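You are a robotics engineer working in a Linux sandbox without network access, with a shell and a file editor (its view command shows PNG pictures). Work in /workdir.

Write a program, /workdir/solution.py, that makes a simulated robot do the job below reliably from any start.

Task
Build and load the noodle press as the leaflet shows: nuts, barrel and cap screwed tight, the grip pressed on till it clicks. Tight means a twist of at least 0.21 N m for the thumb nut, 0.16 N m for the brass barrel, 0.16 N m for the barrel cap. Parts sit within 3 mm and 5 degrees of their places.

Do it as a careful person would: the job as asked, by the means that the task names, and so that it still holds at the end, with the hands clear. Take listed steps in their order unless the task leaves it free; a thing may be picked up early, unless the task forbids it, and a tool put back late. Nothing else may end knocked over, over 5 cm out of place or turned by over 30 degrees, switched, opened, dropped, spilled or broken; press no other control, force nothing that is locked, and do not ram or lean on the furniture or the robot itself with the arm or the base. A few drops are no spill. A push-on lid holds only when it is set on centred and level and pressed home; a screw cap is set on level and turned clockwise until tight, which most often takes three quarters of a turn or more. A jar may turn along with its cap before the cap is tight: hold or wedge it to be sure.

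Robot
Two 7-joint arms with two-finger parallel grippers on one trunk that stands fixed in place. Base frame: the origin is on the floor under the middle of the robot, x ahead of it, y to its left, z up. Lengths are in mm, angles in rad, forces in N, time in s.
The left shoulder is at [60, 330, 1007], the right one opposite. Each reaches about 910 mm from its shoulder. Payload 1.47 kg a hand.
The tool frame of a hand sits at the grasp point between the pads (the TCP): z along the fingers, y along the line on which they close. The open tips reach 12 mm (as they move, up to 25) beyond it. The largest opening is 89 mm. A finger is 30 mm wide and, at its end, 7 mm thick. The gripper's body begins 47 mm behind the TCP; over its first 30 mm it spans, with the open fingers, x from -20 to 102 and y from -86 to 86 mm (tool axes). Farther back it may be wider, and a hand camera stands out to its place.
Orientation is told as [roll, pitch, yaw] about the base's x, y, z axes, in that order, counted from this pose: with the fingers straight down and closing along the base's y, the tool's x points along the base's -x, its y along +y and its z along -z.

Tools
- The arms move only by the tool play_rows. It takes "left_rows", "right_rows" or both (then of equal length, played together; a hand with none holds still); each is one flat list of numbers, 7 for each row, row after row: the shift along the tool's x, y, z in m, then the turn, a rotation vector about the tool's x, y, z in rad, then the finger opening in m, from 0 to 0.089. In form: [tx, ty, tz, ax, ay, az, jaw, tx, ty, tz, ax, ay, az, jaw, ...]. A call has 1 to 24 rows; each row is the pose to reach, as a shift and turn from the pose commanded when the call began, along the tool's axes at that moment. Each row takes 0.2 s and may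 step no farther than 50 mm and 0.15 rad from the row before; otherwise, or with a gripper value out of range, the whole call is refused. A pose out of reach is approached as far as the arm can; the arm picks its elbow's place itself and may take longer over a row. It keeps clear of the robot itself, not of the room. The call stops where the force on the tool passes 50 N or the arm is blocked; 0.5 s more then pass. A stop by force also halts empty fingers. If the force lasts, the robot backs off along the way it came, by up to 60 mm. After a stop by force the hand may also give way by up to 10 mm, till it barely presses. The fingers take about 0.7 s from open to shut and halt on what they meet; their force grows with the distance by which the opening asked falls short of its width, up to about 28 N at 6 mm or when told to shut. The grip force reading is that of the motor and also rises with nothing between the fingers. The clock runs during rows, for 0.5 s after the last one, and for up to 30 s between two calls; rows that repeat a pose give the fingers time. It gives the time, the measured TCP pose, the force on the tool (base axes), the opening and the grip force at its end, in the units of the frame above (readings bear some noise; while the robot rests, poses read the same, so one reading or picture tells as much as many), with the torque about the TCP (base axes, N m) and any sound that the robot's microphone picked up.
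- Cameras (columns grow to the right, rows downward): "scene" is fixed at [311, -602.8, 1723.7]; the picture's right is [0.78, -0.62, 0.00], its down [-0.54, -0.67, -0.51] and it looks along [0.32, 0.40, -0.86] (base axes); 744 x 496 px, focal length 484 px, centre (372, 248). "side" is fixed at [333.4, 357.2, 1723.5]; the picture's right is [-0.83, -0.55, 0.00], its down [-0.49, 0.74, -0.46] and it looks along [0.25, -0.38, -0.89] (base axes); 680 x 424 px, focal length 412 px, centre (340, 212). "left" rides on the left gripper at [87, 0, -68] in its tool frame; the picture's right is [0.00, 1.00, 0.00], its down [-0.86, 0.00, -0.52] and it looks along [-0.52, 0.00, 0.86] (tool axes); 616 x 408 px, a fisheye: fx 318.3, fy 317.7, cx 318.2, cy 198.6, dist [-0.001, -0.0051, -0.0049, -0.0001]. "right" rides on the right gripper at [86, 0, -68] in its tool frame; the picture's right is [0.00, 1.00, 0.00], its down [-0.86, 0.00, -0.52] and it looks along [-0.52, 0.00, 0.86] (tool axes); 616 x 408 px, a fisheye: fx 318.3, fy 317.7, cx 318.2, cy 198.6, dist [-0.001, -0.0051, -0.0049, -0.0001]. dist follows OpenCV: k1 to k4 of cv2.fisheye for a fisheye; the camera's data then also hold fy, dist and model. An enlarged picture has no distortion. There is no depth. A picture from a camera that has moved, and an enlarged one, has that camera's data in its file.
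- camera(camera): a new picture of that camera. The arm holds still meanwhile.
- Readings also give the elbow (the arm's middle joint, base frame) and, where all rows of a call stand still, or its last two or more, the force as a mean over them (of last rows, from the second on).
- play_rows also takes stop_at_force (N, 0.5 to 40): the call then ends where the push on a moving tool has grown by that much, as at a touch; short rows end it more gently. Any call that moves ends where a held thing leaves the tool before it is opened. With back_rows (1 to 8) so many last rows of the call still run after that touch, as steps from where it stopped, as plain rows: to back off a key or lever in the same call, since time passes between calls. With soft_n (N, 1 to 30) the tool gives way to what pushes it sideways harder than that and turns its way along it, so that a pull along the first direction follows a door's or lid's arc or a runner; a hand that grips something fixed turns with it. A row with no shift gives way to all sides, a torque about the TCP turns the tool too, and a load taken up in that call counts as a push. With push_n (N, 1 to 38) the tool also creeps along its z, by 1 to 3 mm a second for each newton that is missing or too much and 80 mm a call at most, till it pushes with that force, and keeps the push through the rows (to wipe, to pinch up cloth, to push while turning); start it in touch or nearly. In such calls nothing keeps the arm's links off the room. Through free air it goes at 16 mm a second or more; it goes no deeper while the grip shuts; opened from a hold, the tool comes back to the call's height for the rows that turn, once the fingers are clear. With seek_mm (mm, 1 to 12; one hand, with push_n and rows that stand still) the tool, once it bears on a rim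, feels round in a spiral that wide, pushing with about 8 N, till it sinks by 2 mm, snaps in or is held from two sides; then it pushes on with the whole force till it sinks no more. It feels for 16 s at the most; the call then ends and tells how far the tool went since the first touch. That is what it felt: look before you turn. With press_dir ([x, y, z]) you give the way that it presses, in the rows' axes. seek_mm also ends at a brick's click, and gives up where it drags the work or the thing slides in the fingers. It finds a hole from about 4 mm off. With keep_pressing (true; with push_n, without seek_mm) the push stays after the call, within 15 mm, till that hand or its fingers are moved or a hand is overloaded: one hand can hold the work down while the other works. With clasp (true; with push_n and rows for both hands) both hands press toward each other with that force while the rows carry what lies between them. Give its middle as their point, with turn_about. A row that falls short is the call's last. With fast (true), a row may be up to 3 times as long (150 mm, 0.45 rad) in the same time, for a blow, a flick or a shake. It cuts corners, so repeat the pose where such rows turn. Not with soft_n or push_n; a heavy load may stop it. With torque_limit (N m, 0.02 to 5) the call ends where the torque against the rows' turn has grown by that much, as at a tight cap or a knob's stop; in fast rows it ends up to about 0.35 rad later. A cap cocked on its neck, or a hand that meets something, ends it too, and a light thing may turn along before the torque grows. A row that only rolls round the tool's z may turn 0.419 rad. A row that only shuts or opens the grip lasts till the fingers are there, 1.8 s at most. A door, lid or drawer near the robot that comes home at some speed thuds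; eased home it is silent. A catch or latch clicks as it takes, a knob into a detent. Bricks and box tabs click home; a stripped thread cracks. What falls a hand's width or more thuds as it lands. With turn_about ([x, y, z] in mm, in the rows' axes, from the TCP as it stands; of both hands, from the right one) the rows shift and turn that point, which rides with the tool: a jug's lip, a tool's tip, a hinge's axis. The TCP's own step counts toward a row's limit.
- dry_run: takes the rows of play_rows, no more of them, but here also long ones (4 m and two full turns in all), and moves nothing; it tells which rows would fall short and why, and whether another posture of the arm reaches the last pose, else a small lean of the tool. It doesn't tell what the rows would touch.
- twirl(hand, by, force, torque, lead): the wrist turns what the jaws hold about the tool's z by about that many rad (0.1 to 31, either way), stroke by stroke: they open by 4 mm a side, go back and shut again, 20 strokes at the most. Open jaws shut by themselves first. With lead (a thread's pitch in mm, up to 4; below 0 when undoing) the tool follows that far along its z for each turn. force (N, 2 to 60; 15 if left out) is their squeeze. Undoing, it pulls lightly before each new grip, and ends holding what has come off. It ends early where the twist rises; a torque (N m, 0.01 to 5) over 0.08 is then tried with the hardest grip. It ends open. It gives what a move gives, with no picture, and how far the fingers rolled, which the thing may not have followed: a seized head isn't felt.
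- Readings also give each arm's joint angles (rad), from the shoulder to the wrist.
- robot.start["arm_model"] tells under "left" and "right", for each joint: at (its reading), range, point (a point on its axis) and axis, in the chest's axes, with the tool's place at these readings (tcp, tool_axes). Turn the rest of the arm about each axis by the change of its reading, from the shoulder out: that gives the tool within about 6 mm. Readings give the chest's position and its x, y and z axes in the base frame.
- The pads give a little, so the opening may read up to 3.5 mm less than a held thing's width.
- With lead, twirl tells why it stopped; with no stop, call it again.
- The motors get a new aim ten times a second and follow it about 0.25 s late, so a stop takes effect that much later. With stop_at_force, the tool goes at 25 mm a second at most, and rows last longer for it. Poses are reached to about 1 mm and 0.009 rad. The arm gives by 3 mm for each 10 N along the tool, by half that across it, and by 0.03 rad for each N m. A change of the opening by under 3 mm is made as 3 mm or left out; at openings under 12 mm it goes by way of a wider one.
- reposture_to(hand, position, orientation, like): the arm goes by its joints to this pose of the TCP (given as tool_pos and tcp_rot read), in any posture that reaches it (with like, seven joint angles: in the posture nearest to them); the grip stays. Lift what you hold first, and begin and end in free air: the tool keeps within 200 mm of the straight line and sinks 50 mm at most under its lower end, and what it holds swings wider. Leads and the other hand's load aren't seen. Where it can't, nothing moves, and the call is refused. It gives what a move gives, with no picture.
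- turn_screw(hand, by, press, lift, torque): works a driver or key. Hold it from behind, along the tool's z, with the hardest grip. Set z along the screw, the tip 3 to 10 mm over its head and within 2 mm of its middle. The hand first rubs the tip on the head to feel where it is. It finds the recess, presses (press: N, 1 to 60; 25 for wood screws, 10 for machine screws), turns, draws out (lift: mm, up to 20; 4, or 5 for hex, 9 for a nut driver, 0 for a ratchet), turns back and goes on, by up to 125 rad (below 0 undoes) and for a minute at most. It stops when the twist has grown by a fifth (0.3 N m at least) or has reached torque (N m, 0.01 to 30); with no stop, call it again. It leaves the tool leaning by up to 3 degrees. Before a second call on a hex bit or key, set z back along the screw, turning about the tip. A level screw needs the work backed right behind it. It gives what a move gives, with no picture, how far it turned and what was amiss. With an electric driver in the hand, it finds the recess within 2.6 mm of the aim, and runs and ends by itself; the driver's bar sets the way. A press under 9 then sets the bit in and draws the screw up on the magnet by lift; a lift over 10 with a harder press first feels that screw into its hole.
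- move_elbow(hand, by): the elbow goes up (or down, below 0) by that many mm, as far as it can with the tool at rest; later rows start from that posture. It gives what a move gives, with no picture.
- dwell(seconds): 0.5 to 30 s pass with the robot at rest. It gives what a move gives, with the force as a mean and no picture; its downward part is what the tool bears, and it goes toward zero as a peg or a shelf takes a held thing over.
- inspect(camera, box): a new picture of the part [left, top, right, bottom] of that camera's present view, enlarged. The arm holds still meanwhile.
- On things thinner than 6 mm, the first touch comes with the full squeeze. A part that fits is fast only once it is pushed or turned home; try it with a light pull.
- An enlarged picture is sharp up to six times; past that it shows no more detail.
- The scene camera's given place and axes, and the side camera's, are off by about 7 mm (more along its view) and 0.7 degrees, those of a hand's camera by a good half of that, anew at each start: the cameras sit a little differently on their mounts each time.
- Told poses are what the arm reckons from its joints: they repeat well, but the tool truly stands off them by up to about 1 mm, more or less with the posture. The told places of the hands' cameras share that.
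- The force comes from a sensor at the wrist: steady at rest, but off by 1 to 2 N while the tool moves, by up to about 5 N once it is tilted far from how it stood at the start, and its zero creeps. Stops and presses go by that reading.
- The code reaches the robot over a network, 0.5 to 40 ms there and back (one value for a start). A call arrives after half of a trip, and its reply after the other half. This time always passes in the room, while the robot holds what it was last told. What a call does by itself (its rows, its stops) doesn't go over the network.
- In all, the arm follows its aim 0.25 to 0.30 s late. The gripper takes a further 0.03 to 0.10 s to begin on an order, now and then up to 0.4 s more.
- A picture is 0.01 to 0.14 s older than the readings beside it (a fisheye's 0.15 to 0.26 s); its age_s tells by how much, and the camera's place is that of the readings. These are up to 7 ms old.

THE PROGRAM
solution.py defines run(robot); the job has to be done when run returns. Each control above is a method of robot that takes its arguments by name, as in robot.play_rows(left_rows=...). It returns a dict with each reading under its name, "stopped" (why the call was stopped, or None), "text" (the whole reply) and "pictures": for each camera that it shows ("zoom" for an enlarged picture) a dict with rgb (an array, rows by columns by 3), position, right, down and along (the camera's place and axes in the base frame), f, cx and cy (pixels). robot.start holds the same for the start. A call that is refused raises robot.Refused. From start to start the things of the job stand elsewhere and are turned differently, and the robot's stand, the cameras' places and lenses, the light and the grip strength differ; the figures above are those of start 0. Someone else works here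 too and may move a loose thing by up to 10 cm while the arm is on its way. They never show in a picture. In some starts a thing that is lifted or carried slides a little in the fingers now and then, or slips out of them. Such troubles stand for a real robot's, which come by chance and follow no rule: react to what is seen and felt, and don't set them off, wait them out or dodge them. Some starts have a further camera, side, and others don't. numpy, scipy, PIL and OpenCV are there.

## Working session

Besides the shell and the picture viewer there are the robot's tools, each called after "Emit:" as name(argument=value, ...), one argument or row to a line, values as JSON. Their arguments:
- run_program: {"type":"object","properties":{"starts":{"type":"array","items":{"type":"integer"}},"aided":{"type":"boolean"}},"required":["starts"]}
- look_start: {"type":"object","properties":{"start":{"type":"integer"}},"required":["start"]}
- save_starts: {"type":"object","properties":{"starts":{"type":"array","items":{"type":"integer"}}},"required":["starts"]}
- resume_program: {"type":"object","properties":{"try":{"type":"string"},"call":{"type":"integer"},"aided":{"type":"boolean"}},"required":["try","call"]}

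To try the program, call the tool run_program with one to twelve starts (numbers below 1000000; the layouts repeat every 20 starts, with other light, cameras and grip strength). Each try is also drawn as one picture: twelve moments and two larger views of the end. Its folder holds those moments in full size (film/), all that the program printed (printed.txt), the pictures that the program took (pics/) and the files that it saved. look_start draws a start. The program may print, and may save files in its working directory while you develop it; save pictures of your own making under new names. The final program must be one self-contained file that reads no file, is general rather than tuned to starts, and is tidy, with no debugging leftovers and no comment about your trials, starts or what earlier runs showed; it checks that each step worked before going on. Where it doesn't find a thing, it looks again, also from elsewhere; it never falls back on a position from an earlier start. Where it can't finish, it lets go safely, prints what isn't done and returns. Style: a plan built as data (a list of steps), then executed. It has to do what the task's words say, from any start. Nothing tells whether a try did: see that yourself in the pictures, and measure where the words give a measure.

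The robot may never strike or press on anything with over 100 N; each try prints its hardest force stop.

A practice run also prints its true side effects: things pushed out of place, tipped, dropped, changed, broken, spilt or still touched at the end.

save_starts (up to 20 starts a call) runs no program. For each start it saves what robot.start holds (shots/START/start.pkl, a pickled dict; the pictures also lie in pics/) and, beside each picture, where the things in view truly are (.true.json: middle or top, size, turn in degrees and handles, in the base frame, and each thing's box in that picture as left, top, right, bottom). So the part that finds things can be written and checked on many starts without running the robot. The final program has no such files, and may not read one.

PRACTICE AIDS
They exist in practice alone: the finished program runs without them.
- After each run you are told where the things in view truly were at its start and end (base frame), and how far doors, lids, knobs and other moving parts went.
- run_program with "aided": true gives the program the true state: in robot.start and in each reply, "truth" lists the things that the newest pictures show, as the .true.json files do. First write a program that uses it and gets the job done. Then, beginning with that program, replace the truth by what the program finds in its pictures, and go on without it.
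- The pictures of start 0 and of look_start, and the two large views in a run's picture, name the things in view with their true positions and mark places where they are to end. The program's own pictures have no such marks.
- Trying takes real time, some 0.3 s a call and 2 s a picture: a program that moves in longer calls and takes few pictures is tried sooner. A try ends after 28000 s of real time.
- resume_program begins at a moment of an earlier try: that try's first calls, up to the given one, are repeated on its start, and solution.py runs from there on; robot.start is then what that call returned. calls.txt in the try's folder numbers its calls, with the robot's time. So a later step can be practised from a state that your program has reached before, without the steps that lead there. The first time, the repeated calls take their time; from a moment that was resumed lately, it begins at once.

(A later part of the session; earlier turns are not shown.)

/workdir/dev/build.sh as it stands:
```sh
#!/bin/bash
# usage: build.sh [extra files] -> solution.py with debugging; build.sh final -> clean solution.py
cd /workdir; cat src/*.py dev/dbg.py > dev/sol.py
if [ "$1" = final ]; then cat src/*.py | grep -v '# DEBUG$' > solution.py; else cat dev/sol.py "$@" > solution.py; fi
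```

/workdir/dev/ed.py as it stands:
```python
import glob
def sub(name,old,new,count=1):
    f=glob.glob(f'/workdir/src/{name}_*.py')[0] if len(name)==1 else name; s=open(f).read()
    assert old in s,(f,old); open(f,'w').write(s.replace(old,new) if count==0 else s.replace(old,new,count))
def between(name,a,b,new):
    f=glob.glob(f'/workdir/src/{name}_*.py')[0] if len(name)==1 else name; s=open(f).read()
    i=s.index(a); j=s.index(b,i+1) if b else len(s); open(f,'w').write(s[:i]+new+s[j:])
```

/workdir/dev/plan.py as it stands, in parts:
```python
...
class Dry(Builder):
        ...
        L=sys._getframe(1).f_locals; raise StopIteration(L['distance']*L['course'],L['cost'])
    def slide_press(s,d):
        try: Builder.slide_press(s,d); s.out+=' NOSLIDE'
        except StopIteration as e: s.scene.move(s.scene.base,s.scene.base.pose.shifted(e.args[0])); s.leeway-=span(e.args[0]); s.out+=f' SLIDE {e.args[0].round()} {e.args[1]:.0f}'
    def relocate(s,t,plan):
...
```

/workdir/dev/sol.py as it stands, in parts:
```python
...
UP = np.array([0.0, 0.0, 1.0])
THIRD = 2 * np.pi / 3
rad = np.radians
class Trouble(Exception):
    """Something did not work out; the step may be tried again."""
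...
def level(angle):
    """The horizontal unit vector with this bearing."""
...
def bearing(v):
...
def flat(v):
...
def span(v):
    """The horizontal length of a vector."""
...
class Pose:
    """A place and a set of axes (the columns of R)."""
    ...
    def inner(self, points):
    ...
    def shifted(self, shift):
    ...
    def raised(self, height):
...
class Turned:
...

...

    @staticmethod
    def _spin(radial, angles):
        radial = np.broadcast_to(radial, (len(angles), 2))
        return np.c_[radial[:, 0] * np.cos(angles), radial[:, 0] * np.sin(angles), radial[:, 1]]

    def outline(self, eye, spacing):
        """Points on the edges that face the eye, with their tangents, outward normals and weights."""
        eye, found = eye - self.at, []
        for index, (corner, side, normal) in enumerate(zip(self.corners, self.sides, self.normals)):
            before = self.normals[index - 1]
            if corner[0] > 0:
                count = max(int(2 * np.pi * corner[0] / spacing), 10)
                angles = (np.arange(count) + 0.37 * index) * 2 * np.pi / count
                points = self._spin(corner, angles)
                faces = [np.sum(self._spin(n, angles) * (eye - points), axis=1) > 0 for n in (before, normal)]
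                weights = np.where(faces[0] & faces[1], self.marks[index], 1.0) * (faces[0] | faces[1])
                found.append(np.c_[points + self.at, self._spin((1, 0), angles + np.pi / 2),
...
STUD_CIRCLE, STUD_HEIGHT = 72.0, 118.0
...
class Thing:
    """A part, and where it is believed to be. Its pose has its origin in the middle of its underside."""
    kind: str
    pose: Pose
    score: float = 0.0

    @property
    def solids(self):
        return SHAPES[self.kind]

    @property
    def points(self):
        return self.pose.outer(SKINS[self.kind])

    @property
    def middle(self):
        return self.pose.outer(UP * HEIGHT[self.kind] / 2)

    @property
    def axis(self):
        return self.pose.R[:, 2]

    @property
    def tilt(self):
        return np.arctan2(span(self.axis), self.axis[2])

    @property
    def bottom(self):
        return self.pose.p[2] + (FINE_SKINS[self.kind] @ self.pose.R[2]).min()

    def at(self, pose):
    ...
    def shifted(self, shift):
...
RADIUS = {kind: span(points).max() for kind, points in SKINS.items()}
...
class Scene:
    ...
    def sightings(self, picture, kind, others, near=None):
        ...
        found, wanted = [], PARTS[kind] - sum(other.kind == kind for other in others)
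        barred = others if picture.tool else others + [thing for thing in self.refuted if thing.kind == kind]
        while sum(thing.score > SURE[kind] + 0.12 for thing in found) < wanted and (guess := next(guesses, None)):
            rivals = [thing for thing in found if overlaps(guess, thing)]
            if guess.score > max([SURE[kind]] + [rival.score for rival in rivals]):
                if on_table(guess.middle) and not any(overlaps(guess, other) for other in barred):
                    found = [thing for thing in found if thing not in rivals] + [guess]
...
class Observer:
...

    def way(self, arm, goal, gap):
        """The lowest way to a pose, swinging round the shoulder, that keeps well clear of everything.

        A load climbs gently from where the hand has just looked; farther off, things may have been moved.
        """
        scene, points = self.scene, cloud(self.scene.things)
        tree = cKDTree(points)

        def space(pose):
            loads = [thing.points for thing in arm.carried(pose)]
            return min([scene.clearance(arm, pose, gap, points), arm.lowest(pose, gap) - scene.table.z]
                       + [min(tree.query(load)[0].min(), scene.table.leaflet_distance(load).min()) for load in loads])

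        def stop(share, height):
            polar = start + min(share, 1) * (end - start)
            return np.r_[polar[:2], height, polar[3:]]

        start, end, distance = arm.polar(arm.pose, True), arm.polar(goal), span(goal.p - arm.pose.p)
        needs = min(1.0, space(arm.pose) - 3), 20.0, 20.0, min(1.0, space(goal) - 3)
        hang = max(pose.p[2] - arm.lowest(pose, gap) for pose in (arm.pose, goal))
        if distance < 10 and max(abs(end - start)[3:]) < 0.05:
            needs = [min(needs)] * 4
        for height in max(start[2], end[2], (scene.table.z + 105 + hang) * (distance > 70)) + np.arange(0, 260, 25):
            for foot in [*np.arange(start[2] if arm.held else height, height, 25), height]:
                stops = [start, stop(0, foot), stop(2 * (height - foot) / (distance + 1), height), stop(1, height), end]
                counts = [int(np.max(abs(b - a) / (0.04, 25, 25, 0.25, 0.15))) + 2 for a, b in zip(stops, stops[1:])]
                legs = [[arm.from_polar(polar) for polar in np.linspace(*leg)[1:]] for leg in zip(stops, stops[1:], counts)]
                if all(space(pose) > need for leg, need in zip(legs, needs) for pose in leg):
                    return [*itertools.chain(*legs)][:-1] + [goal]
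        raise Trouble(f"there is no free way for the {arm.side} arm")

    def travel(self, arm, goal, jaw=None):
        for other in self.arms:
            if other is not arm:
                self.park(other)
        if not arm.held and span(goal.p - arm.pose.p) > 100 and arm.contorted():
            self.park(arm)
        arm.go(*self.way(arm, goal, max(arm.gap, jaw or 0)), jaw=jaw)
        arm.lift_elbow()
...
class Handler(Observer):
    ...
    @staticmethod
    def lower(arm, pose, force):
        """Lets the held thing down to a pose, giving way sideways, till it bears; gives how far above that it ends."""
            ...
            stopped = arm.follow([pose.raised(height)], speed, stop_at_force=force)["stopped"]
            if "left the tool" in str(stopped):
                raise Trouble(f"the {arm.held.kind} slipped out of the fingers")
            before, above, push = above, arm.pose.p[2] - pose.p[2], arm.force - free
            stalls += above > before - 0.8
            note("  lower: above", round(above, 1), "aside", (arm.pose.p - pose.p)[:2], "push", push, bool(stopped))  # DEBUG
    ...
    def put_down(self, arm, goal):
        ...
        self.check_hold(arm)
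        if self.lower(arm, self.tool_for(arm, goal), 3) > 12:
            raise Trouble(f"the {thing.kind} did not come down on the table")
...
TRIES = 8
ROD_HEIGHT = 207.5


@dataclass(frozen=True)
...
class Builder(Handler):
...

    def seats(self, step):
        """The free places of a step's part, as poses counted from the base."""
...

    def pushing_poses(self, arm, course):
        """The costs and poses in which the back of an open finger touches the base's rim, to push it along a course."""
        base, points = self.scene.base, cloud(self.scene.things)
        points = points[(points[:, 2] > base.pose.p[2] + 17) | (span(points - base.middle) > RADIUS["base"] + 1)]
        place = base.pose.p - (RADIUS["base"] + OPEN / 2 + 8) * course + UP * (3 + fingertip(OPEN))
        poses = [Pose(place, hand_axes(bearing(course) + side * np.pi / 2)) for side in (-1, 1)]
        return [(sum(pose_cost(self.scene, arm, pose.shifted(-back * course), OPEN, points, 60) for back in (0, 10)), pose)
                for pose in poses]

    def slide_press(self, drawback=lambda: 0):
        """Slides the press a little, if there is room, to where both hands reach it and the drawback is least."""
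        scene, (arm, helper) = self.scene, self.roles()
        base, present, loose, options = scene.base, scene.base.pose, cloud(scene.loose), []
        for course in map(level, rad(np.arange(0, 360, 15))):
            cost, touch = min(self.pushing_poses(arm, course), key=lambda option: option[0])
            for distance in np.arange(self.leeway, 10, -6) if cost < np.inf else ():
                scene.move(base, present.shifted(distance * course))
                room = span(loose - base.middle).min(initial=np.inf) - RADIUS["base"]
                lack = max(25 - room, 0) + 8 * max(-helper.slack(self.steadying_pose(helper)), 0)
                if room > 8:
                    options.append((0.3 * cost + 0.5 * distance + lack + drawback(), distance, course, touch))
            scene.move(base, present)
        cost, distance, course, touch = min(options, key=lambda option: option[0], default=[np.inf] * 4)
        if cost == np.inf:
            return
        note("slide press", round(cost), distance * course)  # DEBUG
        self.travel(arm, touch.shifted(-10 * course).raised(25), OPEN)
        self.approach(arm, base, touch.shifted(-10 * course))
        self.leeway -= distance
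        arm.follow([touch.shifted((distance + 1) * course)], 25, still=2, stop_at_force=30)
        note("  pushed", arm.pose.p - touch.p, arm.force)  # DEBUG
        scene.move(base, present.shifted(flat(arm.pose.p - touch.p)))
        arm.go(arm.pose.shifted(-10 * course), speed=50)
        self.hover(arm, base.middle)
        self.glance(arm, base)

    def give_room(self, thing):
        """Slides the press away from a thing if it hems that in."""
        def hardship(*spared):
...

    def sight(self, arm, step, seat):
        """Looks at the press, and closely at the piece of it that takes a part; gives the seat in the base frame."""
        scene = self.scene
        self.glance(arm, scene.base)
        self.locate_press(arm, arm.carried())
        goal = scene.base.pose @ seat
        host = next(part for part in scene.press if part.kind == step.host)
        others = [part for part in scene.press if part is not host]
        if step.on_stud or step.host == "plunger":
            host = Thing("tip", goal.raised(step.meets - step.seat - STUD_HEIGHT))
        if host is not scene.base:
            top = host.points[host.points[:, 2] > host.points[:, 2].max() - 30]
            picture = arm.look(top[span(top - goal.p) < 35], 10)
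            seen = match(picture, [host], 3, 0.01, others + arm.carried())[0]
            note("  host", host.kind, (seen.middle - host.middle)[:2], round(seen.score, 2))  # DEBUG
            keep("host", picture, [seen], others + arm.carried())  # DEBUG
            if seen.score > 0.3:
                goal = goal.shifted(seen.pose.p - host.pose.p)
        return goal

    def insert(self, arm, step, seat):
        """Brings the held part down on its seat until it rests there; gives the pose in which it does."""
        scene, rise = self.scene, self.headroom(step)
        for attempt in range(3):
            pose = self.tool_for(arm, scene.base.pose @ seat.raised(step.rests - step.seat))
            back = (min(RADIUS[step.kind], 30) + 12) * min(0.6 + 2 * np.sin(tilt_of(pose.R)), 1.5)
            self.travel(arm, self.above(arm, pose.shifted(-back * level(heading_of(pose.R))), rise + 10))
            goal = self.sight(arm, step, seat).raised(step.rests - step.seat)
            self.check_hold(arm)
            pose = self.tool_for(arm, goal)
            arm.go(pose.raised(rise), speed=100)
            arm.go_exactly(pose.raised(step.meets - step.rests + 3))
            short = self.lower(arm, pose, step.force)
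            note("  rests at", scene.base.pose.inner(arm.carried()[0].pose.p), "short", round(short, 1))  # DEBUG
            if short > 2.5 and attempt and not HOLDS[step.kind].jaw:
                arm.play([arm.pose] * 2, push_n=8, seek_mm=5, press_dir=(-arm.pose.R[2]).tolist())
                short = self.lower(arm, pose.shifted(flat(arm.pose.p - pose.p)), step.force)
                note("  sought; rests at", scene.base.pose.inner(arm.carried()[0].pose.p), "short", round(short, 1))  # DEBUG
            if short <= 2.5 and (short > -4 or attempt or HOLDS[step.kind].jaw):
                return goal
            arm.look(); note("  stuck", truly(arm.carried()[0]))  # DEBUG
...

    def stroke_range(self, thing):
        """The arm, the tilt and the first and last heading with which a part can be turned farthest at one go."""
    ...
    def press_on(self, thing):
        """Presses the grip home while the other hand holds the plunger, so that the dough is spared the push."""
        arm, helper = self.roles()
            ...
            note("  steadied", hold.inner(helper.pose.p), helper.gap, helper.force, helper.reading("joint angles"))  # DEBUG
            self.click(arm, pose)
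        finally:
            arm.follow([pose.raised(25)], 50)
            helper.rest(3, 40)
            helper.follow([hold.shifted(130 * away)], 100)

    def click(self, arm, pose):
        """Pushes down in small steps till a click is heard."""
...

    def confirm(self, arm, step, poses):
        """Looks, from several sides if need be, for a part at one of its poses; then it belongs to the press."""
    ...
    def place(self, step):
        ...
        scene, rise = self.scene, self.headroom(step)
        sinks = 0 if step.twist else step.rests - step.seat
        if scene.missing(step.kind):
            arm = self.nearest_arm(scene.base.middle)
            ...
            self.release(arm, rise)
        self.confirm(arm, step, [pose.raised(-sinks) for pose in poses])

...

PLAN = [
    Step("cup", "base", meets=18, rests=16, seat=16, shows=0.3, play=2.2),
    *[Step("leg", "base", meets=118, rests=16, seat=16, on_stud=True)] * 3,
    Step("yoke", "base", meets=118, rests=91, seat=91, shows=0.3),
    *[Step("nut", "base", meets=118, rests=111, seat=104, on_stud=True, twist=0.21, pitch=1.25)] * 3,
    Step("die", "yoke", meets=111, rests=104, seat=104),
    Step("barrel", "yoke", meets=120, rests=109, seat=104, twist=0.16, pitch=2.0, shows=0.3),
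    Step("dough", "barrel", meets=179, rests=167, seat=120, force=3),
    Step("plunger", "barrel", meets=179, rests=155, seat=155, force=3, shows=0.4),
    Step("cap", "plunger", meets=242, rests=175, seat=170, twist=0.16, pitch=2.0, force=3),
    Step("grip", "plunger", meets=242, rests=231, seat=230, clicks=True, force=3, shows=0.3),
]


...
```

```bash
cd /workdir; cat src/e_fit.py src/f_find.py
```

```text
# ---------------------------------------------------------------- fitting shapes to pictures

SLIDE_X, SLIDE_Y, SLIDE_Z, TURN_X, TURN_Y, TURN_Z = np.eye(6)


def in_sight(picture, points, things):
    """Which points the picture shows, unhidden by the things or by the hand that took it."""
    eye = picture.pose.p
    seen = picture.shows(picture.project(points))
    for thing in things:
        seen[seen] &= ~thing.hides(points[seen], eye)
    if picture.tool is not None:
        for low, high in hand_boxes(picture.gap)[[0, 1, 2, 5, 6, 7, 10]]:
            seen[seen] &= ~Block("", low - 1, high + 1).hides(picture.tool.inner(points[seen]), picture.tool.inner(eye))
    return seen


class Outline:
    """The edges that some things should show in a picture."""

    def __init__(self, picture, things, others=(), count=400):
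        def trace(spacing):
            rows = []
            for thing in things:
                part = np.vstack([solid.outline(thing.pose.inner(picture.pose.p), spacing) for solid in thing.solids])
                rows.append(np.c_[thing.pose.outer(part[:, :3]), part[:, 3:6] @ thing.pose.R.T,
                                  part[:, 6:9] @ thing.pose.R.T, part[:, 9]])
            rows = np.vstack(rows)
            return rows[rows[:, 9] > 0]

        def shown(rows):
            return in_sight(picture, rows[:, :3] + 0.3 * rows[:, 6:9], [*things, *others])

        self.picture = picture
        rows = trace(max(6.0 * shown(trace(6.0)).sum() / count, 0.5))
        rows = rows[shown(rows)]
        self.points, self.tangents, self.weights = rows[:, :3], rows[:, 3:6], rows[:, 9]
        self.length = self.weights.sum()
        self.weights = self.weights / max(self.length, 1e-9)
        self.pixels = picture.project(self.points)
        self.along = unit(picture.project(self.points + 0.1 * self.tangents) - self.pixels)
        self.across = self.along[:, ::-1] * (1, -1)

    def flow(self, motions, pivot):
        """How far each pixel moves for one unit of each motion (a shift and a turn about the pivot)."""
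        moves = [motion[:3] + np.cross(motion[3:], self.points - pivot) for motion in motions]
        return np.array([self.picture.project(self.points + 1e-3 * move) - self.pixels for move in moves]) * 1e3

    def agreement(self, pixels, blur):
        """How well the picture's edges run along the outline laid at these pixels, from about 0 to 1."""
        nx, ny = self.across.T
        return np.einsum("...nk,nk->...", self.picture.filtered(edges, blur, pixels),
                         np.c_[nx * nx - ny * ny, 2 * nx * ny] * self.weights[:, None])

    def share(self, found):
        """The share of the outline that was found; edges that all run one way count for little."""
        part, whole = (np.linalg.det(self.across.T * weights @ self.across) for weights in (self.weights * found, self.weights))
        return np.sqrt(abs(part) / (whole + 1e-4))

    def nearest_edges(self, within):
        """For each point, how many pixels across the outline the likeliest edge lies, and how clear it is."""
        offsets = np.arange(-2.5 * within - 1, 2.5 * within + 1.01, 0.5)
        line = self.pixels[:, None] + offsets[:, None] * self.across[:, None]
        shades = sum(self.picture.filtered(tones, 0.9, line + k * self.along[:, None]) for k in (-2, 0, 2)) / 3
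        steps = 3.0 * np.sqrt(np.mean((shades[:, 2:] - shades[:, :-2]) ** 2, axis=2))
        before, here, after, offsets = steps[:, :-2], steps[:, 1:-1], steps[:, 2:], offsets[2:-2]
        clear = here ** 2 / (here ** 2 + 10 ** 2) * ((here > before) & (here >= after))
        best = np.arange(len(here)), np.argmax(clear * np.sqrt(here) * np.exp(-0.5 * (offsets / within) ** 2), axis=1)
        fine = 0.25 * (after - before)[best] / np.maximum((2 * here - before - after)[best], 1e-6)
        return offsets[best[1]] + np.clip(fine, -0.25, 0.25), clear[best]


def moved(things, motion, pivot):
    return [thing.at(thing.pose.turned(motion[3:], pivot).shifted(motion[:3])) for thing in things]


def sweep(picture, things, motions, ranges, others=(), steps=12):
    """Moves the things together, within a range for each motion, to where their edges agree best."""
    pivot = things[0].middle
    for _ in range(4):
        outline = Outline(picture, things, others, 250)
        if len(outline.points) < 20:
            break
        flow = outline.flow(motions, pivot)
        speeds = np.sqrt(np.mean(np.sum(flow ** 2, axis=2), axis=1))
        blur = float(np.clip(np.ceil(max(np.multiply(ranges, speeds)) / steps), 1, 12))
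        axes = [np.linspace(-r, r, 2 * min(int(np.ceil(r * s / blur)), 2 * steps) + 1) for r, s in zip(ranges, speeds)]
        grid = np.stack(np.meshgrid(*axes), axis=-1).reshape(-1, len(motions))
        scores = np.concatenate([outline.agreement(outline.pixels + np.tensordot(part, flow, 1), blur)
                                 for part in np.array_split(grid, len(grid) // 1000 + 1)])
        motion = grid[np.argmax(scores)] @ np.array(motions)
        things, pivot, ranges = moved(things, motion, pivot), pivot + motion[:3], 3 * blur / speeds
        if blur < 2:
            break
    return things


def snap(picture, things, motions, others=(), doubts=None):
    """Draws the things onto the nearest edges; gives them and the share of their outline that was found.

    doubts tell how far each motion is expected to go; without them the motions are free.
    """
    pivot, gone = things[0].middle, np.zeros(len(motions))
    stiffness = np.diag(1e-3 / np.square(doubts if doubts is not None else np.full(len(motions), 30.0)))
    found = 0.0
    for within in (3.0, 2.0, 1.5, 1.0):
        outline = Outline(picture, things, others, 500)
        if len(outline.points) < 20:
            return things, 0.0
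        offsets, clear = outline.nearest_edges(within)
        slopes = np.einsum("mnk,nk->nm", outline.flow(motions, pivot), outline.across)
        step = np.zeros(len(motions))
        for _ in range(6):
            weights = outline.weights * clear / (1 + ((offsets - slopes @ step) / (0.6 * within)) ** 2) ** 2
            step = np.linalg.solve(slopes.T * weights @ slopes + stiffness, slopes.T @ (weights * offsets) - stiffness @ gone)
        found = outline.share(clear * (abs(offsets - slopes @ step) < max(1.2, 0.3 * picture.scale(pivot))))
        motion = step @ np.array(motions)
        things, pivot, gone = moved(things, motion, pivot), pivot + motion[:3], gone + step
    return things, found


def slid(picture, thing):
    """A held thing where a close-up shows it; a slide between the fingers is believed only if it fits clearly better."""
    fit = partial(snap, picture, motions=np.eye(6), doubts=[0.7, 0.7, 0.7, 0.025, 0.025, 0.03])
    (seen,), found = fit(sweep(picture, [thing], [SLIDE_Z], [24], steps=32))
    if found < 1.5 * fit([thing])[1] + 0.05:
        return thing
    note("  SLID", thing.kind, seen.middle - thing.middle, round(found, 2))  # DEBUG
    return thing.shifted(UP * (seen.middle - thing.middle))


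def mount_error(pictures, sightings):
    """How a hand camera sits off its told place, from pictures of one thing and its fitted pose in each.

    Gives that error in tool axes, the thing where it truly is, and the mean miss that is left, in mm.
    """
    marks = []
    for picture, thing in zip(pictures, sightings):
        outline = Outline(picture, [thing], count=300)
        offsets, clear = outline.nearest_edges(1.0)
        weights = np.sqrt(outline.weights * clear * (abs(offsets) < 1.5)) / picture.scale(thing.middle)
        marks.append((thing.pose.inner(outline.points), outline.pixels + offsets[:, None] * outline.across,
                      outline.across * weights[:, None]))

    def unpack(x):
        return Pose(x[:3], turn(x[3:6] / 100)), sightings[0].pose.turned(UP * x[9] / 100).shifted(x[6:9])

    def misses(x):
        error, pose = unpack(x)
        rows = [np.sum((picture.project((picture.tool @ error.inverse() @ picture.tool.inverse() @ pose).outer(points))
                        - pixels) * across, axis=1) for picture, (points, pixels, across) in zip(pictures, marks)]
        return np.concatenate([*rows, x[:3] / 15, x[3:6] / 3.5, [(pose.p[2] - TABLE_HEIGHT) / 4, x[9] / 100]])

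    fit = least_squares(misses, np.zeros(10))
    error, pose = unpack(fit.x)
    return error, sightings[0].at(pose), np.sqrt(2 * fit.cost / len(pictures))


# ---------------------------------------------------------------- finding things

MAIN_COLOUR = {kind: solids[0].colour for kind, solids in SHAPES.items()}
SYMMETRY = {"base": THIRD, "yoke": THIRD, "rack": np.pi}
SURE = {kind: 0.33 if kind in ("base", "rack") else 0.45 for kind in SHAPES}
# The tilts, in degrees, with which a part may come to rest. Those that end at 90 are alike at both ends.
RESTS = {"cup": (0, 73, 180), "leg": (0, 90), "nut": (0, 90, 180), "die": (0, 90), "barrel": (0, 94, 180),
         "dough": (0, 90), "plunger": (0, 103), "cap": (0, 90, 180), "grip": (0, 59, 90, 180)}


def upright(thing):
    return thing.axis[2] > 0.9


def lying(thing):
    return abs(thing.axis[2]) <= 0.9


def turnable(thing):
    """Whether a turn about the vertical changes the thing's look."""
    return thing.kind in SYMMETRY or lying(thing)


def resting(kind, place, R):
    """A thing with these axes that rests on the table with its middle over a place."""
    thing = Thing(kind, Pose(place - R[:, 2] * HEIGHT[kind] / 2, R))
    return thing.shifted(UP * (TABLE_HEIGHT - thing.bottom))


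def sight_step(thing, eye):
    """The shift along the line of sight that raises a thing by a millimetre."""
    return (eye - thing.middle) / (eye - thing.middle)[2]


def settled(thing, eye, others):
    """A thing moved along the line of sight till it rests on the table or on one of the flat things there."""
    ray = sight_step(thing, eye)
    thing = thing.shifted(ray * (TABLE_HEIGHT - thing.bottom))
    flats = [other for other in others if other.kind in SYMMETRY and other.pose.p[2] < TABLE_HEIGHT + 5
             and span(other.middle - thing.middle) < 130]
    points = thing.points - 3 * unit(flat(thing.points - thing.middle)) + 0.5 * UP
    clear = (rise for rise in range(20)
             if all(other.hides(points + rise * ray, points + rise * ray + 20 * UP).mean() < 0.03 for other in flats))
    return thing.shifted(ray * next(clear, 20))


def face(picture, thing, solid):
    """The points of one of a thing's solids that show its colour; a mirror does where it mirrors the ceiling."""
    surface = solid.surface(2.5 if thing.kind == "leg" else RADIUS[thing.kind] / 8 + 1)
    points, normals = thing.pose.outer(surface[:, :3] + 0.3 * surface[:, 3:]), surface[:, 3:] @ thing.pose.R.T
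    rays = unit(picture.pose.p - points)
    facing = np.sum(normals * rays, axis=1)
    points = points[(facing > 0.3) & ((2 * facing * normals[:, 2] - rays[:, 2] > 0.2) | (solid.colour != "mirror"))]
    return points[~thing.hides(points, picture.pose.p)]


def face_middle(picture, thing):
    """The middle of what a thing shows in its main colour."""
    faces = [face(picture, thing, solid) for solid in thing.solids if solid.colour == MAIN_COLOUR[thing.kind]]
    return np.vstack([thing.middle, *faces]).mean(0)


def colour_share(picture, thing, others=()):
    """How much of a thing's surface shows in the right colour, and how much of it is in sight at all."""
    faces = [face(picture, thing, solid) for solid in thing.solids]
    right = np.concatenate([picture.coloured(solid.colour, picture.project(points[in_sight(picture, points, others)]))
                            for solid, points in zip(thing.solids, faces)])
    return right.sum() / max(len(right), 1), len(right) / max(sum(map(len, faces)), 1)


def match(picture, things, reach, swing=0.2, others=()):
    """Fits resting things near where they are believed to be; the first one's score tells how well."""
    motions = [SLIDE_X, SLIDE_Y, TURN_Z] if turnable(things[0]) else [SLIDE_X, SLIDE_Y]
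    swept = sweep(picture, things, motions, [reach, reach, swing][:len(motions)], others, 20 - 5 * len(motions))
    if things[0].kind == "base":
        swept = sweep(picture, snap(picture, swept, motions[:2], others)[0], [TURN_Z], [2 * swing], others, 60)
    things, found = max((snap(picture, start, motions, others) for start in (things, swept)), key=lambda fit: fit[1])
    colour, seen = colour_share(picture, things[0], [*things[1:], *others])
    return [replace(things[0], score=found * min(colour / 0.7, 1.0) * min(seen / 0.3, 1.0)), *things[1:]]


def recognise(picture, kind, tilts, mark, others, yaw=0.0):
    """The best fit of a thing, at rest with one of the tilts or leaning on something, that shows round a mark."""
    def best_of(guesses, reach, swing):
        fits = [match(picture, [settled(guess, picture.pose.p, others)], reach, swing, others)[0] for guess in guesses]
        return max(fits, key=lambda thing: thing.score)

    guesses, others = [], [other for other in others if span(other.middle - mark) < 200 + RADIUS[other.kind]]
    for tilt in tilts:
        period = SYMMETRY.get(kind, 0.1) if tilt % 180 == 0 else np.pi if tilts[-1] == 90 else 2 * np.pi
        for swing in np.arange(-period / 2, period / 2 - 0.01, rad(30)):
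            guess = resting(kind, mark, turn(UP * (yaw + swing)) @ turn([0, rad(tilt), 0]))
            guesses.append(guess.shifted(mark - face_middle(picture, guess)))
    best = best_of([best_of(guesses, 8 + RADIUS[kind] / 4, rad(17))], 5, 0.1)
    if lying(best) and any(span(other.points - best.middle).min() < 45 for other in others if other.kind in SYMMETRY):
        across = unit(np.cross(UP, best.axis))
        leaning = best_of([best.at(best.pose.turned(across * rad(lean), best.middle)) for lean in (-18, -9, 9, 18)], 8, 0.25)
        best = leaning if leaning.score > 1.15 * best.score else best
    return best


def likely_marks(picture, kind, places, others):
    """Where over a grid of places there are patches of a kind's colour and size, the likeliest first."""
    cell = span(places[0, 1] - places[0, 0])
    marks = places + UP * min(HEIGHT[kind] * 0.7, 25 if kind in ("cup", "barrel", "dough", "grip") else 11)
    cover = picture.coloured(MAIN_COLOUR[kind], picture.project(marks)).astype(np.float32)
    cover[cover > 0] *= in_sight(picture, marks[cover > 0], [other for other in others if other.kind != "base"])
    size = np.clip(RADIUS[kind] / 2, HEIGHT[kind] / 7, 25 if kind == "rack" else 45) / cell
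    patch = cv2.GaussianBlur(cover, (0, 0), size) - 0.8 * cv2.GaussianBlur(cover, (0, 0), 2 * size)
    peaks = (patch > 0.04) & (patch == ndimage.maximum_filter(patch, int(2 * size) + 3))
    return marks[peaks][np.argsort(-patch[peaks])]


def overlaps(thing, other):
    """Whether two things would stand in each other."""
    points = np.vstack([other.points, other.middle])
    points = points[(points[:, 2] > thing.bottom + 3) & (points[:, 2] < thing.points[:, 2].max() + 20)]
    nearest = span(points - thing.middle).min(initial=np.inf)
    return nearest < 0.7 * min(RADIUS[thing.kind], 28) and {thing.kind, other.kind} != {"leg", "rack"}
```

```bash
cd /workdir; cat > dev/slips.py <<'E'
import glob,re,sys
for f in sorted(glob.glob('/workdir/runs/*/log.txt')):
    n=int(f.split('/')[-2][:3])
    if n<int(sys.argv[1]): continue
    L=open(f).read().split('\n'); kind=None
    for i,l in enumerate(L):
        if m:=re.search(r'\[\d+ (\d+)s\]   grasp (\w+)',l): kind=m[2]; t0=int(m[1]); at=last
        if m:=re.search(r'travel \w+ (\[.*?\])',l): last=m[1]
        if 'TROUBLE' in l and ('left the tool' in l or 'slipped' in l):
            t=int(re.search(r' (\d+)s\]',l)[1]); row=re.search(r'row (\d+)',l)
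            fo=next((x.split('found')[1] for x in L[i:i+14] if re.search('found %s \['%kind,x)),'NOT FOUND')
            print(f.split('/')[-2],kind,'dt',t-t0,'row',row and row[1],'from',at,'->',fo[:50])
E
python dev/slips.py 10 2>/dev/null; ls runs | wc -l
```

```text
019_start82 barrel dt 3 row 5 from [ 548. -437.  842.] ->  barrel [ 540. -456.  778.] 0.60
019_start90 die dt 2 row 5 from [ 851. -102.  790.] ->  die [ 851. -122.  748.] 0.62
019_start90 dough dt 1 row 2 from [ 569. -468.  804.] ->  dough [ 565. -475.  757.] 0.83
019_start90 dough dt 7 row None from [ 569. -468.  804.] ->  dough [ 565. -475.  757.] 0.83
019_start92 nut dt 6 row 8 from [820. 355. 791.] ->  nut [721.  99. 748.] 0.51
019_start96 nut dt 6 row 7 from [841. 202. 791.] ->  nut [742. 194. 748.] 0.77
019_start96 nut dt 5 row 6 from [737. 202. 789.] ->  nut [738. 162. 748.] 0.78
024_start108 leg dt 1 row 5 from [617. 233. 860.] ->  leg [617. 222. 788.] 0 0.85
024_start117 nut dt 3 row 5 from [ 504. -311.  787.] ->  nut [ 506. -325.  748.] 0 0.80
026_start101 leg dt 2 row 5 from [ 741. -233.  857.] ->  leg [ 747. -227.  788.] 0 0.76
026_start102 leg dt 5 row 9 from [660. 251. 862.] ->  leg [741.  43. 755.] 81 0.82
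026_start110 grip dt 5 row 13 from [ 579. -572.  799.] ->  grip [ 480. -515.  762.] 90 0.63
026_start114 die dt 1 row 5 from [ 113. -658.  785.] ->  die [ 116. -658.  748.] 0 0.65
75
```

```bash
cd /workdir; cp -r src src_026; grep -h "  push .*snap" runs/0[12]*/log.txt | sed 's/.*snap \[//; s/\].*//' | awk '{printf "%s ", $3}'; echo; cd dev; cat > /tmp/e.py <<'E'
from ed import *
between('i','    def way(self','    def travel(','''    def way(self, arm, goal, gap):
        """The lowest way to a pose, swinging round the shoulder, that keeps well clear of everything.

        A load climbs gently from where the hand has just looked; farther off, things may have been moved.
        """
        scene, points = self.scene, cloud(self.scene.things)
        tree = cKDTree(points)

        @lru_cache(maxsize=None)
        def space(*polar):
            pose = arm.from_polar(polar)
            loads = [thing.points for thing in arm.carried(pose)]
            return min([scene.clearance(arm, pose, gap, points), arm.lowest(pose, gap) - scene.table.z]
                       + [min(tree.query(load)[0].min(), scene.table.leaflet_distance(load).min()) for load in loads])

        def line(a, b):
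            return np.linspace(a, b, int(np.max(abs(b - a) / (0.04, 25, 25, 0.25, 0.15))) + 2)

        start, end, distance = arm.polar(arm.pose, True), arm.polar(goal), span(goal.p - arm.pose.p)
        needs = min(1.0, space(*start) - 3), 20.0, min(1.0, space(*end) - 3)
        if distance < 10 and max(abs(end - start)[3:]) < 0.05:
            needs = [min(needs)] * 3
        hang = max(pose.p[2] - arm.lowest(pose, gap) for pose in (arm.pose, goal))
        track, cruise = line(start, end), (scene.table.z + 105 + hang) * (distance > 70)
        heights = np.full(len(track), max(start[2], end[2], cruise))
        if arm.held and cruise:
            heights = np.minimum(np.linspace(start[2], start[2] + distance / 2, len(track)), cruise)
            heights[[0, -1]] = start[2], max(end[2], heights[-1])
        for _ in range(20):
            track[:, 2] = np.minimum(np.maximum.accumulate(heights), np.maximum.accumulate(heights[::-1])[::-1])
            tight = [space(*polar) <= needs[1] for polar in track]
            heights = track[:, 2] + 20 * ndimage.binary_dilation(tight)
        legs = line(start, track[0])[1:], track, line(track[-1], end)[:-1]
        if not all(space(*polar) > need for leg, need in zip(legs, needs) for polar in leg):
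            raise Trouble(f"there is no free way for the {arm.side} arm")
        return [arm.from_polar(polar) for polar in np.vstack(legs)] + [goal]

''')
sub('i','''max(arm.gap, jaw or 0)), jaw=jaw)''','''max(arm.gap, jaw or 0)), speed=130 if arm.held else 200, jaw=jaw)''')
sub('g','''        barred = others if picture.tool else others + [thing for thing in self.refuted if thing.kind == kind]
''','''        refuted = [thing for thing in self.refuted if thing.kind == kind]
''')
sub('g','''            if guess.score > max([SURE[kind]] + [rival.score for rival in rivals]):
''','''            barred = others if picture.tool and guess.score > SURE[kind] + 0.2 else others + refuted
            if guess.score > max([SURE[kind]] + [rival.score for rival in rivals]):
''')
between('j','    def lower(','            if "left the tool"','''    def lower(arm, pose, firm=0.0):
        """Lets the held thing down to a pose, giving way sideways, till it bears; gives how far above that it ends.

        It does so gently unless it is within the firm distance of the pose.
        """
        free, stalls, above = arm.force, 0, arm.pose.p[2] - pose.p[2]
        while stalls < 2 and above > 1.5:
            target = pose.raised(max(above - 30, 4) if above > 8 else -8)
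            stopped = arm.follow([target], 25 if 8 < above < firm else 8, stop_at_force=5 if above < firm else 3)["stopped"]
''')
sub('j','stalls += above > before - 0.8','stalls += above > before - 0.45')
sub('j','self.tool_for(arm, goal), 3) > 12','self.tool_for(arm, goal)) > 12')
between('k','    kind: str\n    host','    def seats(','''    kind: str
    meets: float            # where it first meets the press
    rests: float            # where it is let go, or begins to be screwed or pressed
    seat: float             # where it ends
    on_stud: bool = False
    on_rod: bool = False
    twist: float = 0.0      # the least twist at which it is tight
    pitch: float = 0.0
    clicks: bool = False
    firm: float = np.inf    # from how far over its rest on a push cannot bear on the dough
    shows: float = 0.5      # the least score with which a picture shows it in its place
    play: float = 5.0       # how far off its place a picture may show it

    @property
    def sinks(self):
        """How far the part slides down by itself once it is let go."""
        return 0 if self.twist or self.clicks else self.rests - self.seat


class Builder(Handler):
    """Carries out the steps."""

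    @cached_property
    def home(self):
        """Where the press stood before it was slid."""
        return self.scene.base.middle

''')
between('k','    def pushing_poses(','    def give_room(','''    def pushing_poses(self, arm, course):
        """The costs and poses in which the edges of the shut fingers touch the base's rim, to push it along a course."""
        base, points = self.scene.base, cloud(self.scene.things)
        points = points[(points[:, 2] > base.pose.p[2] + 17) | (span(points - base.middle) > RADIUS["base"] + 1)]
        place = base.pose.p - (RADIUS["base"] + 15) * course + UP * (3 + fingertip(0))
        poses = [Pose(place, hand_axes(bearing(side * course))) for side in (-1, 1)]
        return [(sum(pose_cost(self.scene, arm, pose.shifted(-back * course), 0, points, 60) for back in (0, 10)), pose)
                for pose in poses]

    def slide_press(self, drawback=lambda: 0):
        """Slides the press a little, if there is room, to where both hands reach it and the drawback is least."""
        scene, (arm, helper), home = self.scene, self.roles(), self.home
        base, present, loose, options = scene.base, scene.base.pose, cloud(scene.loose), []
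        for course in map(level, rad(np.arange(0, 360, 15))):
            cost, touch = min(self.pushing_poses(arm, course), key=lambda option: option[0])
            for distance in np.arange(LEEWAY, 10, -6) if cost < np.inf else ():
                scene.move(base, present.shifted(distance * course))
                room = span(loose - base.middle).min(initial=np.inf) - RADIUS["base"]
                lack = max(25 - room, 0) + 8 * max(-helper.slack(self.steadying_pose(helper)), 0)
                if room > 8 and span(base.middle - home) < LEEWAY + 1:
                    options.append((0.3 * cost + 0.5 * distance + lack + drawback(), distance, course, touch))
            scene.move(base, present)
        cost, distance, course, touch = min(options, key=lambda option: option[0], default=[np.inf] * 4)
        if cost == np.inf:
            return
        note("slide press", round(cost), distance * course)  # DEBUG
        self.travel(arm, touch.shifted(-10 * course).raised(25), 0)
        self.approach(arm, base, touch.shifted(-10 * course))
        arm.follow([touch.shifted((distance + 2) * course)], 25, still=2, stop_at_force=30)
        note("  pushed", arm.pose.p - touch.p, arm.force)  # DEBUG
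        scene.move(base, present.shifted(flat(arm.pose.p - touch.p)))
        arm.follow([arm.pose.shifted(-15 * course)], 50, still=2)
        self.hover(arm, base.middle)
        self.glance(arm, base)
        if span(base.pose.p - present.p) < 0.6 * distance:
            raise Trouble("the press did not slide far enough")

''')
sub('k','ROD_HEIGHT = 207.5\n','ROD_HEIGHT = 207.5\nLEEWAY = 40.0   # how far the press may be slid\n')
between('k','    def sight(','    def stroke_range(','''    def sight(self, arm, step, seat):
        """Looks at the press, and closely at the tip of a pin that takes the part; gives the seat in the base frame."""
        scene = self.scene
        self.glance(arm, scene.base)
        self.locate_press(arm, arm.carried())
        goal = scene.base.pose @ seat
        if step.on_stud or step.on_rod:
            tip = Thing("tip", goal.raised(step.meets - step.seat - STUD_HEIGHT))
            others = [part for part in scene.press[1:] if part.kind != "plunger"] + arm.carried()
            picture = arm.look(tip.points, 10)
            seen = match(picture, [tip], 3, 0.01, others)[0]
            note("  host tip", (seen.middle - tip.middle)[:2], round(seen.score, 2))  # DEBUG
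            keep("host", picture, [seen], others)  # DEBUG
            if seen.score > 0.3:
                goal = goal.shifted((1.0 if step.on_stud else 0.4) * (seen.pose.p - tip.pose.p))
        return goal

    def insert(self, arm, step, seat):
        """Brings the held part down on its seat until it rests there; gives the pose in which it does."""
        scene, rise = self.scene, self.headroom(step)
        for attempt in range(4):
            pose = self.tool_for(arm, scene.base.pose @ seat.raised(step.rests - step.seat))
            back = (min(RADIUS[step.kind], 30) + 12) * min(0.6 + 2 * np.sin(tilt_of(pose.R)), 1.5)
            self.travel(arm, self.above(arm, pose.shifted(-back * level(heading_of(pose.R))), rise + 10))
            goal = self.sight(arm, step, seat).raised(step.rests - step.seat)
            self.check_hold(arm)
            pose = self.tool_for(arm, goal).shifted(1.2 * bool(attempt) * level(attempt * THIRD))
            arm.go(pose.raised(rise), speed=100)
            arm.go_exactly(pose.raised(step.meets - step.rests + 3))
            short = self.lower(arm, pose, step.firm)
            note("  rests at", scene.base.pose.inner(arm.carried()[0].pose.p), "short", round(short, 1))  # DEBUG
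            if attempt and 2.5 < short < step.firm and not step.sinks:
                arm.play([arm.pose] * 2, push_n=8, seek_mm=5, press_dir=(-arm.pose.R[2]).tolist())
                short = self.lower(arm, pose.shifted(flat(arm.pose.p - pose.p)), step.firm)
                note("  sought; rests at", scene.base.pose.inner(arm.carried()[0].pose.p), "short", round(short, 1))  # DEBUG
            if short <= 2.5 and (short > -4 or attempt or step.sinks):
                return goal
            arm.look(); note("  stuck", truly(arm.carried()[0]))  # DEBUG
            arm.go(arm.pose.raised(rise - short), speed=50)
        raise Trouble(f"the {step.kind} does not go into its place")

''')
sub('k','''            self.click(arm, pose)
        finally:
            arm.follow([pose.raised(25)], 50)
            helper.rest(3, 40)
''','''            helper.go(hold.raised(LIFT), speed=25)
            self.click(arm, helper, pose.raised(LIFT))
        finally:
            arm.follow([pose.raised(25)], 25)
            helper.follow([helper.pose.raised(hold.p[2] + 2 - helper.pose.p[2])], 25)
            note("  lets go", helper.pose.p - hold.p, helper.force)  # DEBUG
            helper.rest(3, 40)
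''')
sub('k','the other hand holds the plunger, so that the dough is spared the push.','the other hand holds the plunger up, so that the dough is spared the push.')
between('k','    def click(','    def confirm(','''    @staticmethod
    def click(arm, helper, pose):
        """Pushes down in small steps, while the helper makes up for what it gives, till a click is heard."""
        free, height = arm.force, helper.pose.p[2]
        arm.go(pose.raised(4), speed=50)
        for _ in range(80):
            mover, rise = (helper, 1.5) if helper.pose.p[2] < height - 3 else (arm, -1.5)
            reply = mover.play([mover.pose.raised(rise)])
            note("  push", (arm.pose.p - pose.p), reply.get("heard"), arm.force - free, helper.force, round(helper.pose.p[2] - height, 1), rise)  # DEBUG
            if any(sound in str(reply.get("heard")) for sound in ("snap", "click")):
                return
            if reply["stopped"] or (arm.force - free)[2] > 33 or arm.pose.p[2] < pose.p[2] - 10:
                break
        raise Trouble("the grip does not click")

''')
sub('k','LEEWAY = 40.0   # how far the press may be slid\n','LEEWAY = 40.0   # how far the press may be slid\nLIFT = 5.0      # how far the plunger is lifted off the dough while the grip is pressed on\n')
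sub('k','''        sinks = 0 if step.twist else step.rests - step.seat
''','')
sub('k','pose.raised(-sinks)','pose.raised(-step.sinks)')
between('l','PLAN = [','\n\ndef run','''PLAN = [
    Step("cup", meets=18, rests=16, seat=16, shows=0.3, play=2.2),
    *[Step("leg", meets=118, rests=16, seat=16, on_stud=True)] * 3,
    Step("yoke", meets=118, rests=91, seat=91, shows=0.3),
    *[Step("nut", meets=118, rests=111, seat=104, on_stud=True, twist=0.21, pitch=1.25)] * 3,
    Step("die", meets=111, rests=104, seat=104),
    Step("barrel", meets=120, rests=109, seat=104, twist=0.16, pitch=2.0, shows=0.3),
    Step("dough", meets=179, rests=167, seat=120, firm=0),
    Step("plunger", meets=179, rests=167, seat=155, shows=0.4),
    Step("cap", meets=242, rests=175, seat=170, on_rod=True, twist=0.16, pitch=2.0, firm=45),
    Step("grip", meets=242, rests=231, seat=230, on_rod=True, clicks=True, firm=0, shows=0.3),
]
''')
E
python - < /tmp/e.py; ./build.sh; cd ..; python -c "import solution"
```

```text
-1.1 -0.1 -1.6 -1.1 -0.4 -1.4 -1.1 -1.3 -0.9 22.7 9.1 13.5 17. 
```

```bash
cd /workdir; sed -i 's/firm=45/firm=42/' src/l_run.py; dev/build.sh; cd dev; sed -i 's/def slide_press(s,d):/def slide_press(s,d=lambda:0):/; s/ s.leeway-=span(e.args\[0\]);//' plan.py; OMP_NUM_THREADS=1 python plan.py 2 14 17 1
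```

```text
2  SLIDE [ -7. -27.   0.] 50 [ ca:r25/70ca] | cu:r5/29 le:l30/45 le:l40/55 [ ba:r0/59(sw25,99)ba] [ ba:r50/55(sw-102,-30)ba] 40s
14  SLIDE [-10.  39.   0.] 21 | [ ba:r0/59(sw-15,99)ba] [ ba:r50/55(sw-103,-29)ba] 28s
17  SLIDE [ 9. 33.  0.] 22 | [ ba:r50/59(sw-94,-29)ba] slack 1 22s
1  | [ ba:r0/60(sw63,99)ba] [ ba:r50/55(sw-103,-29)ba] slack 3 25s
```

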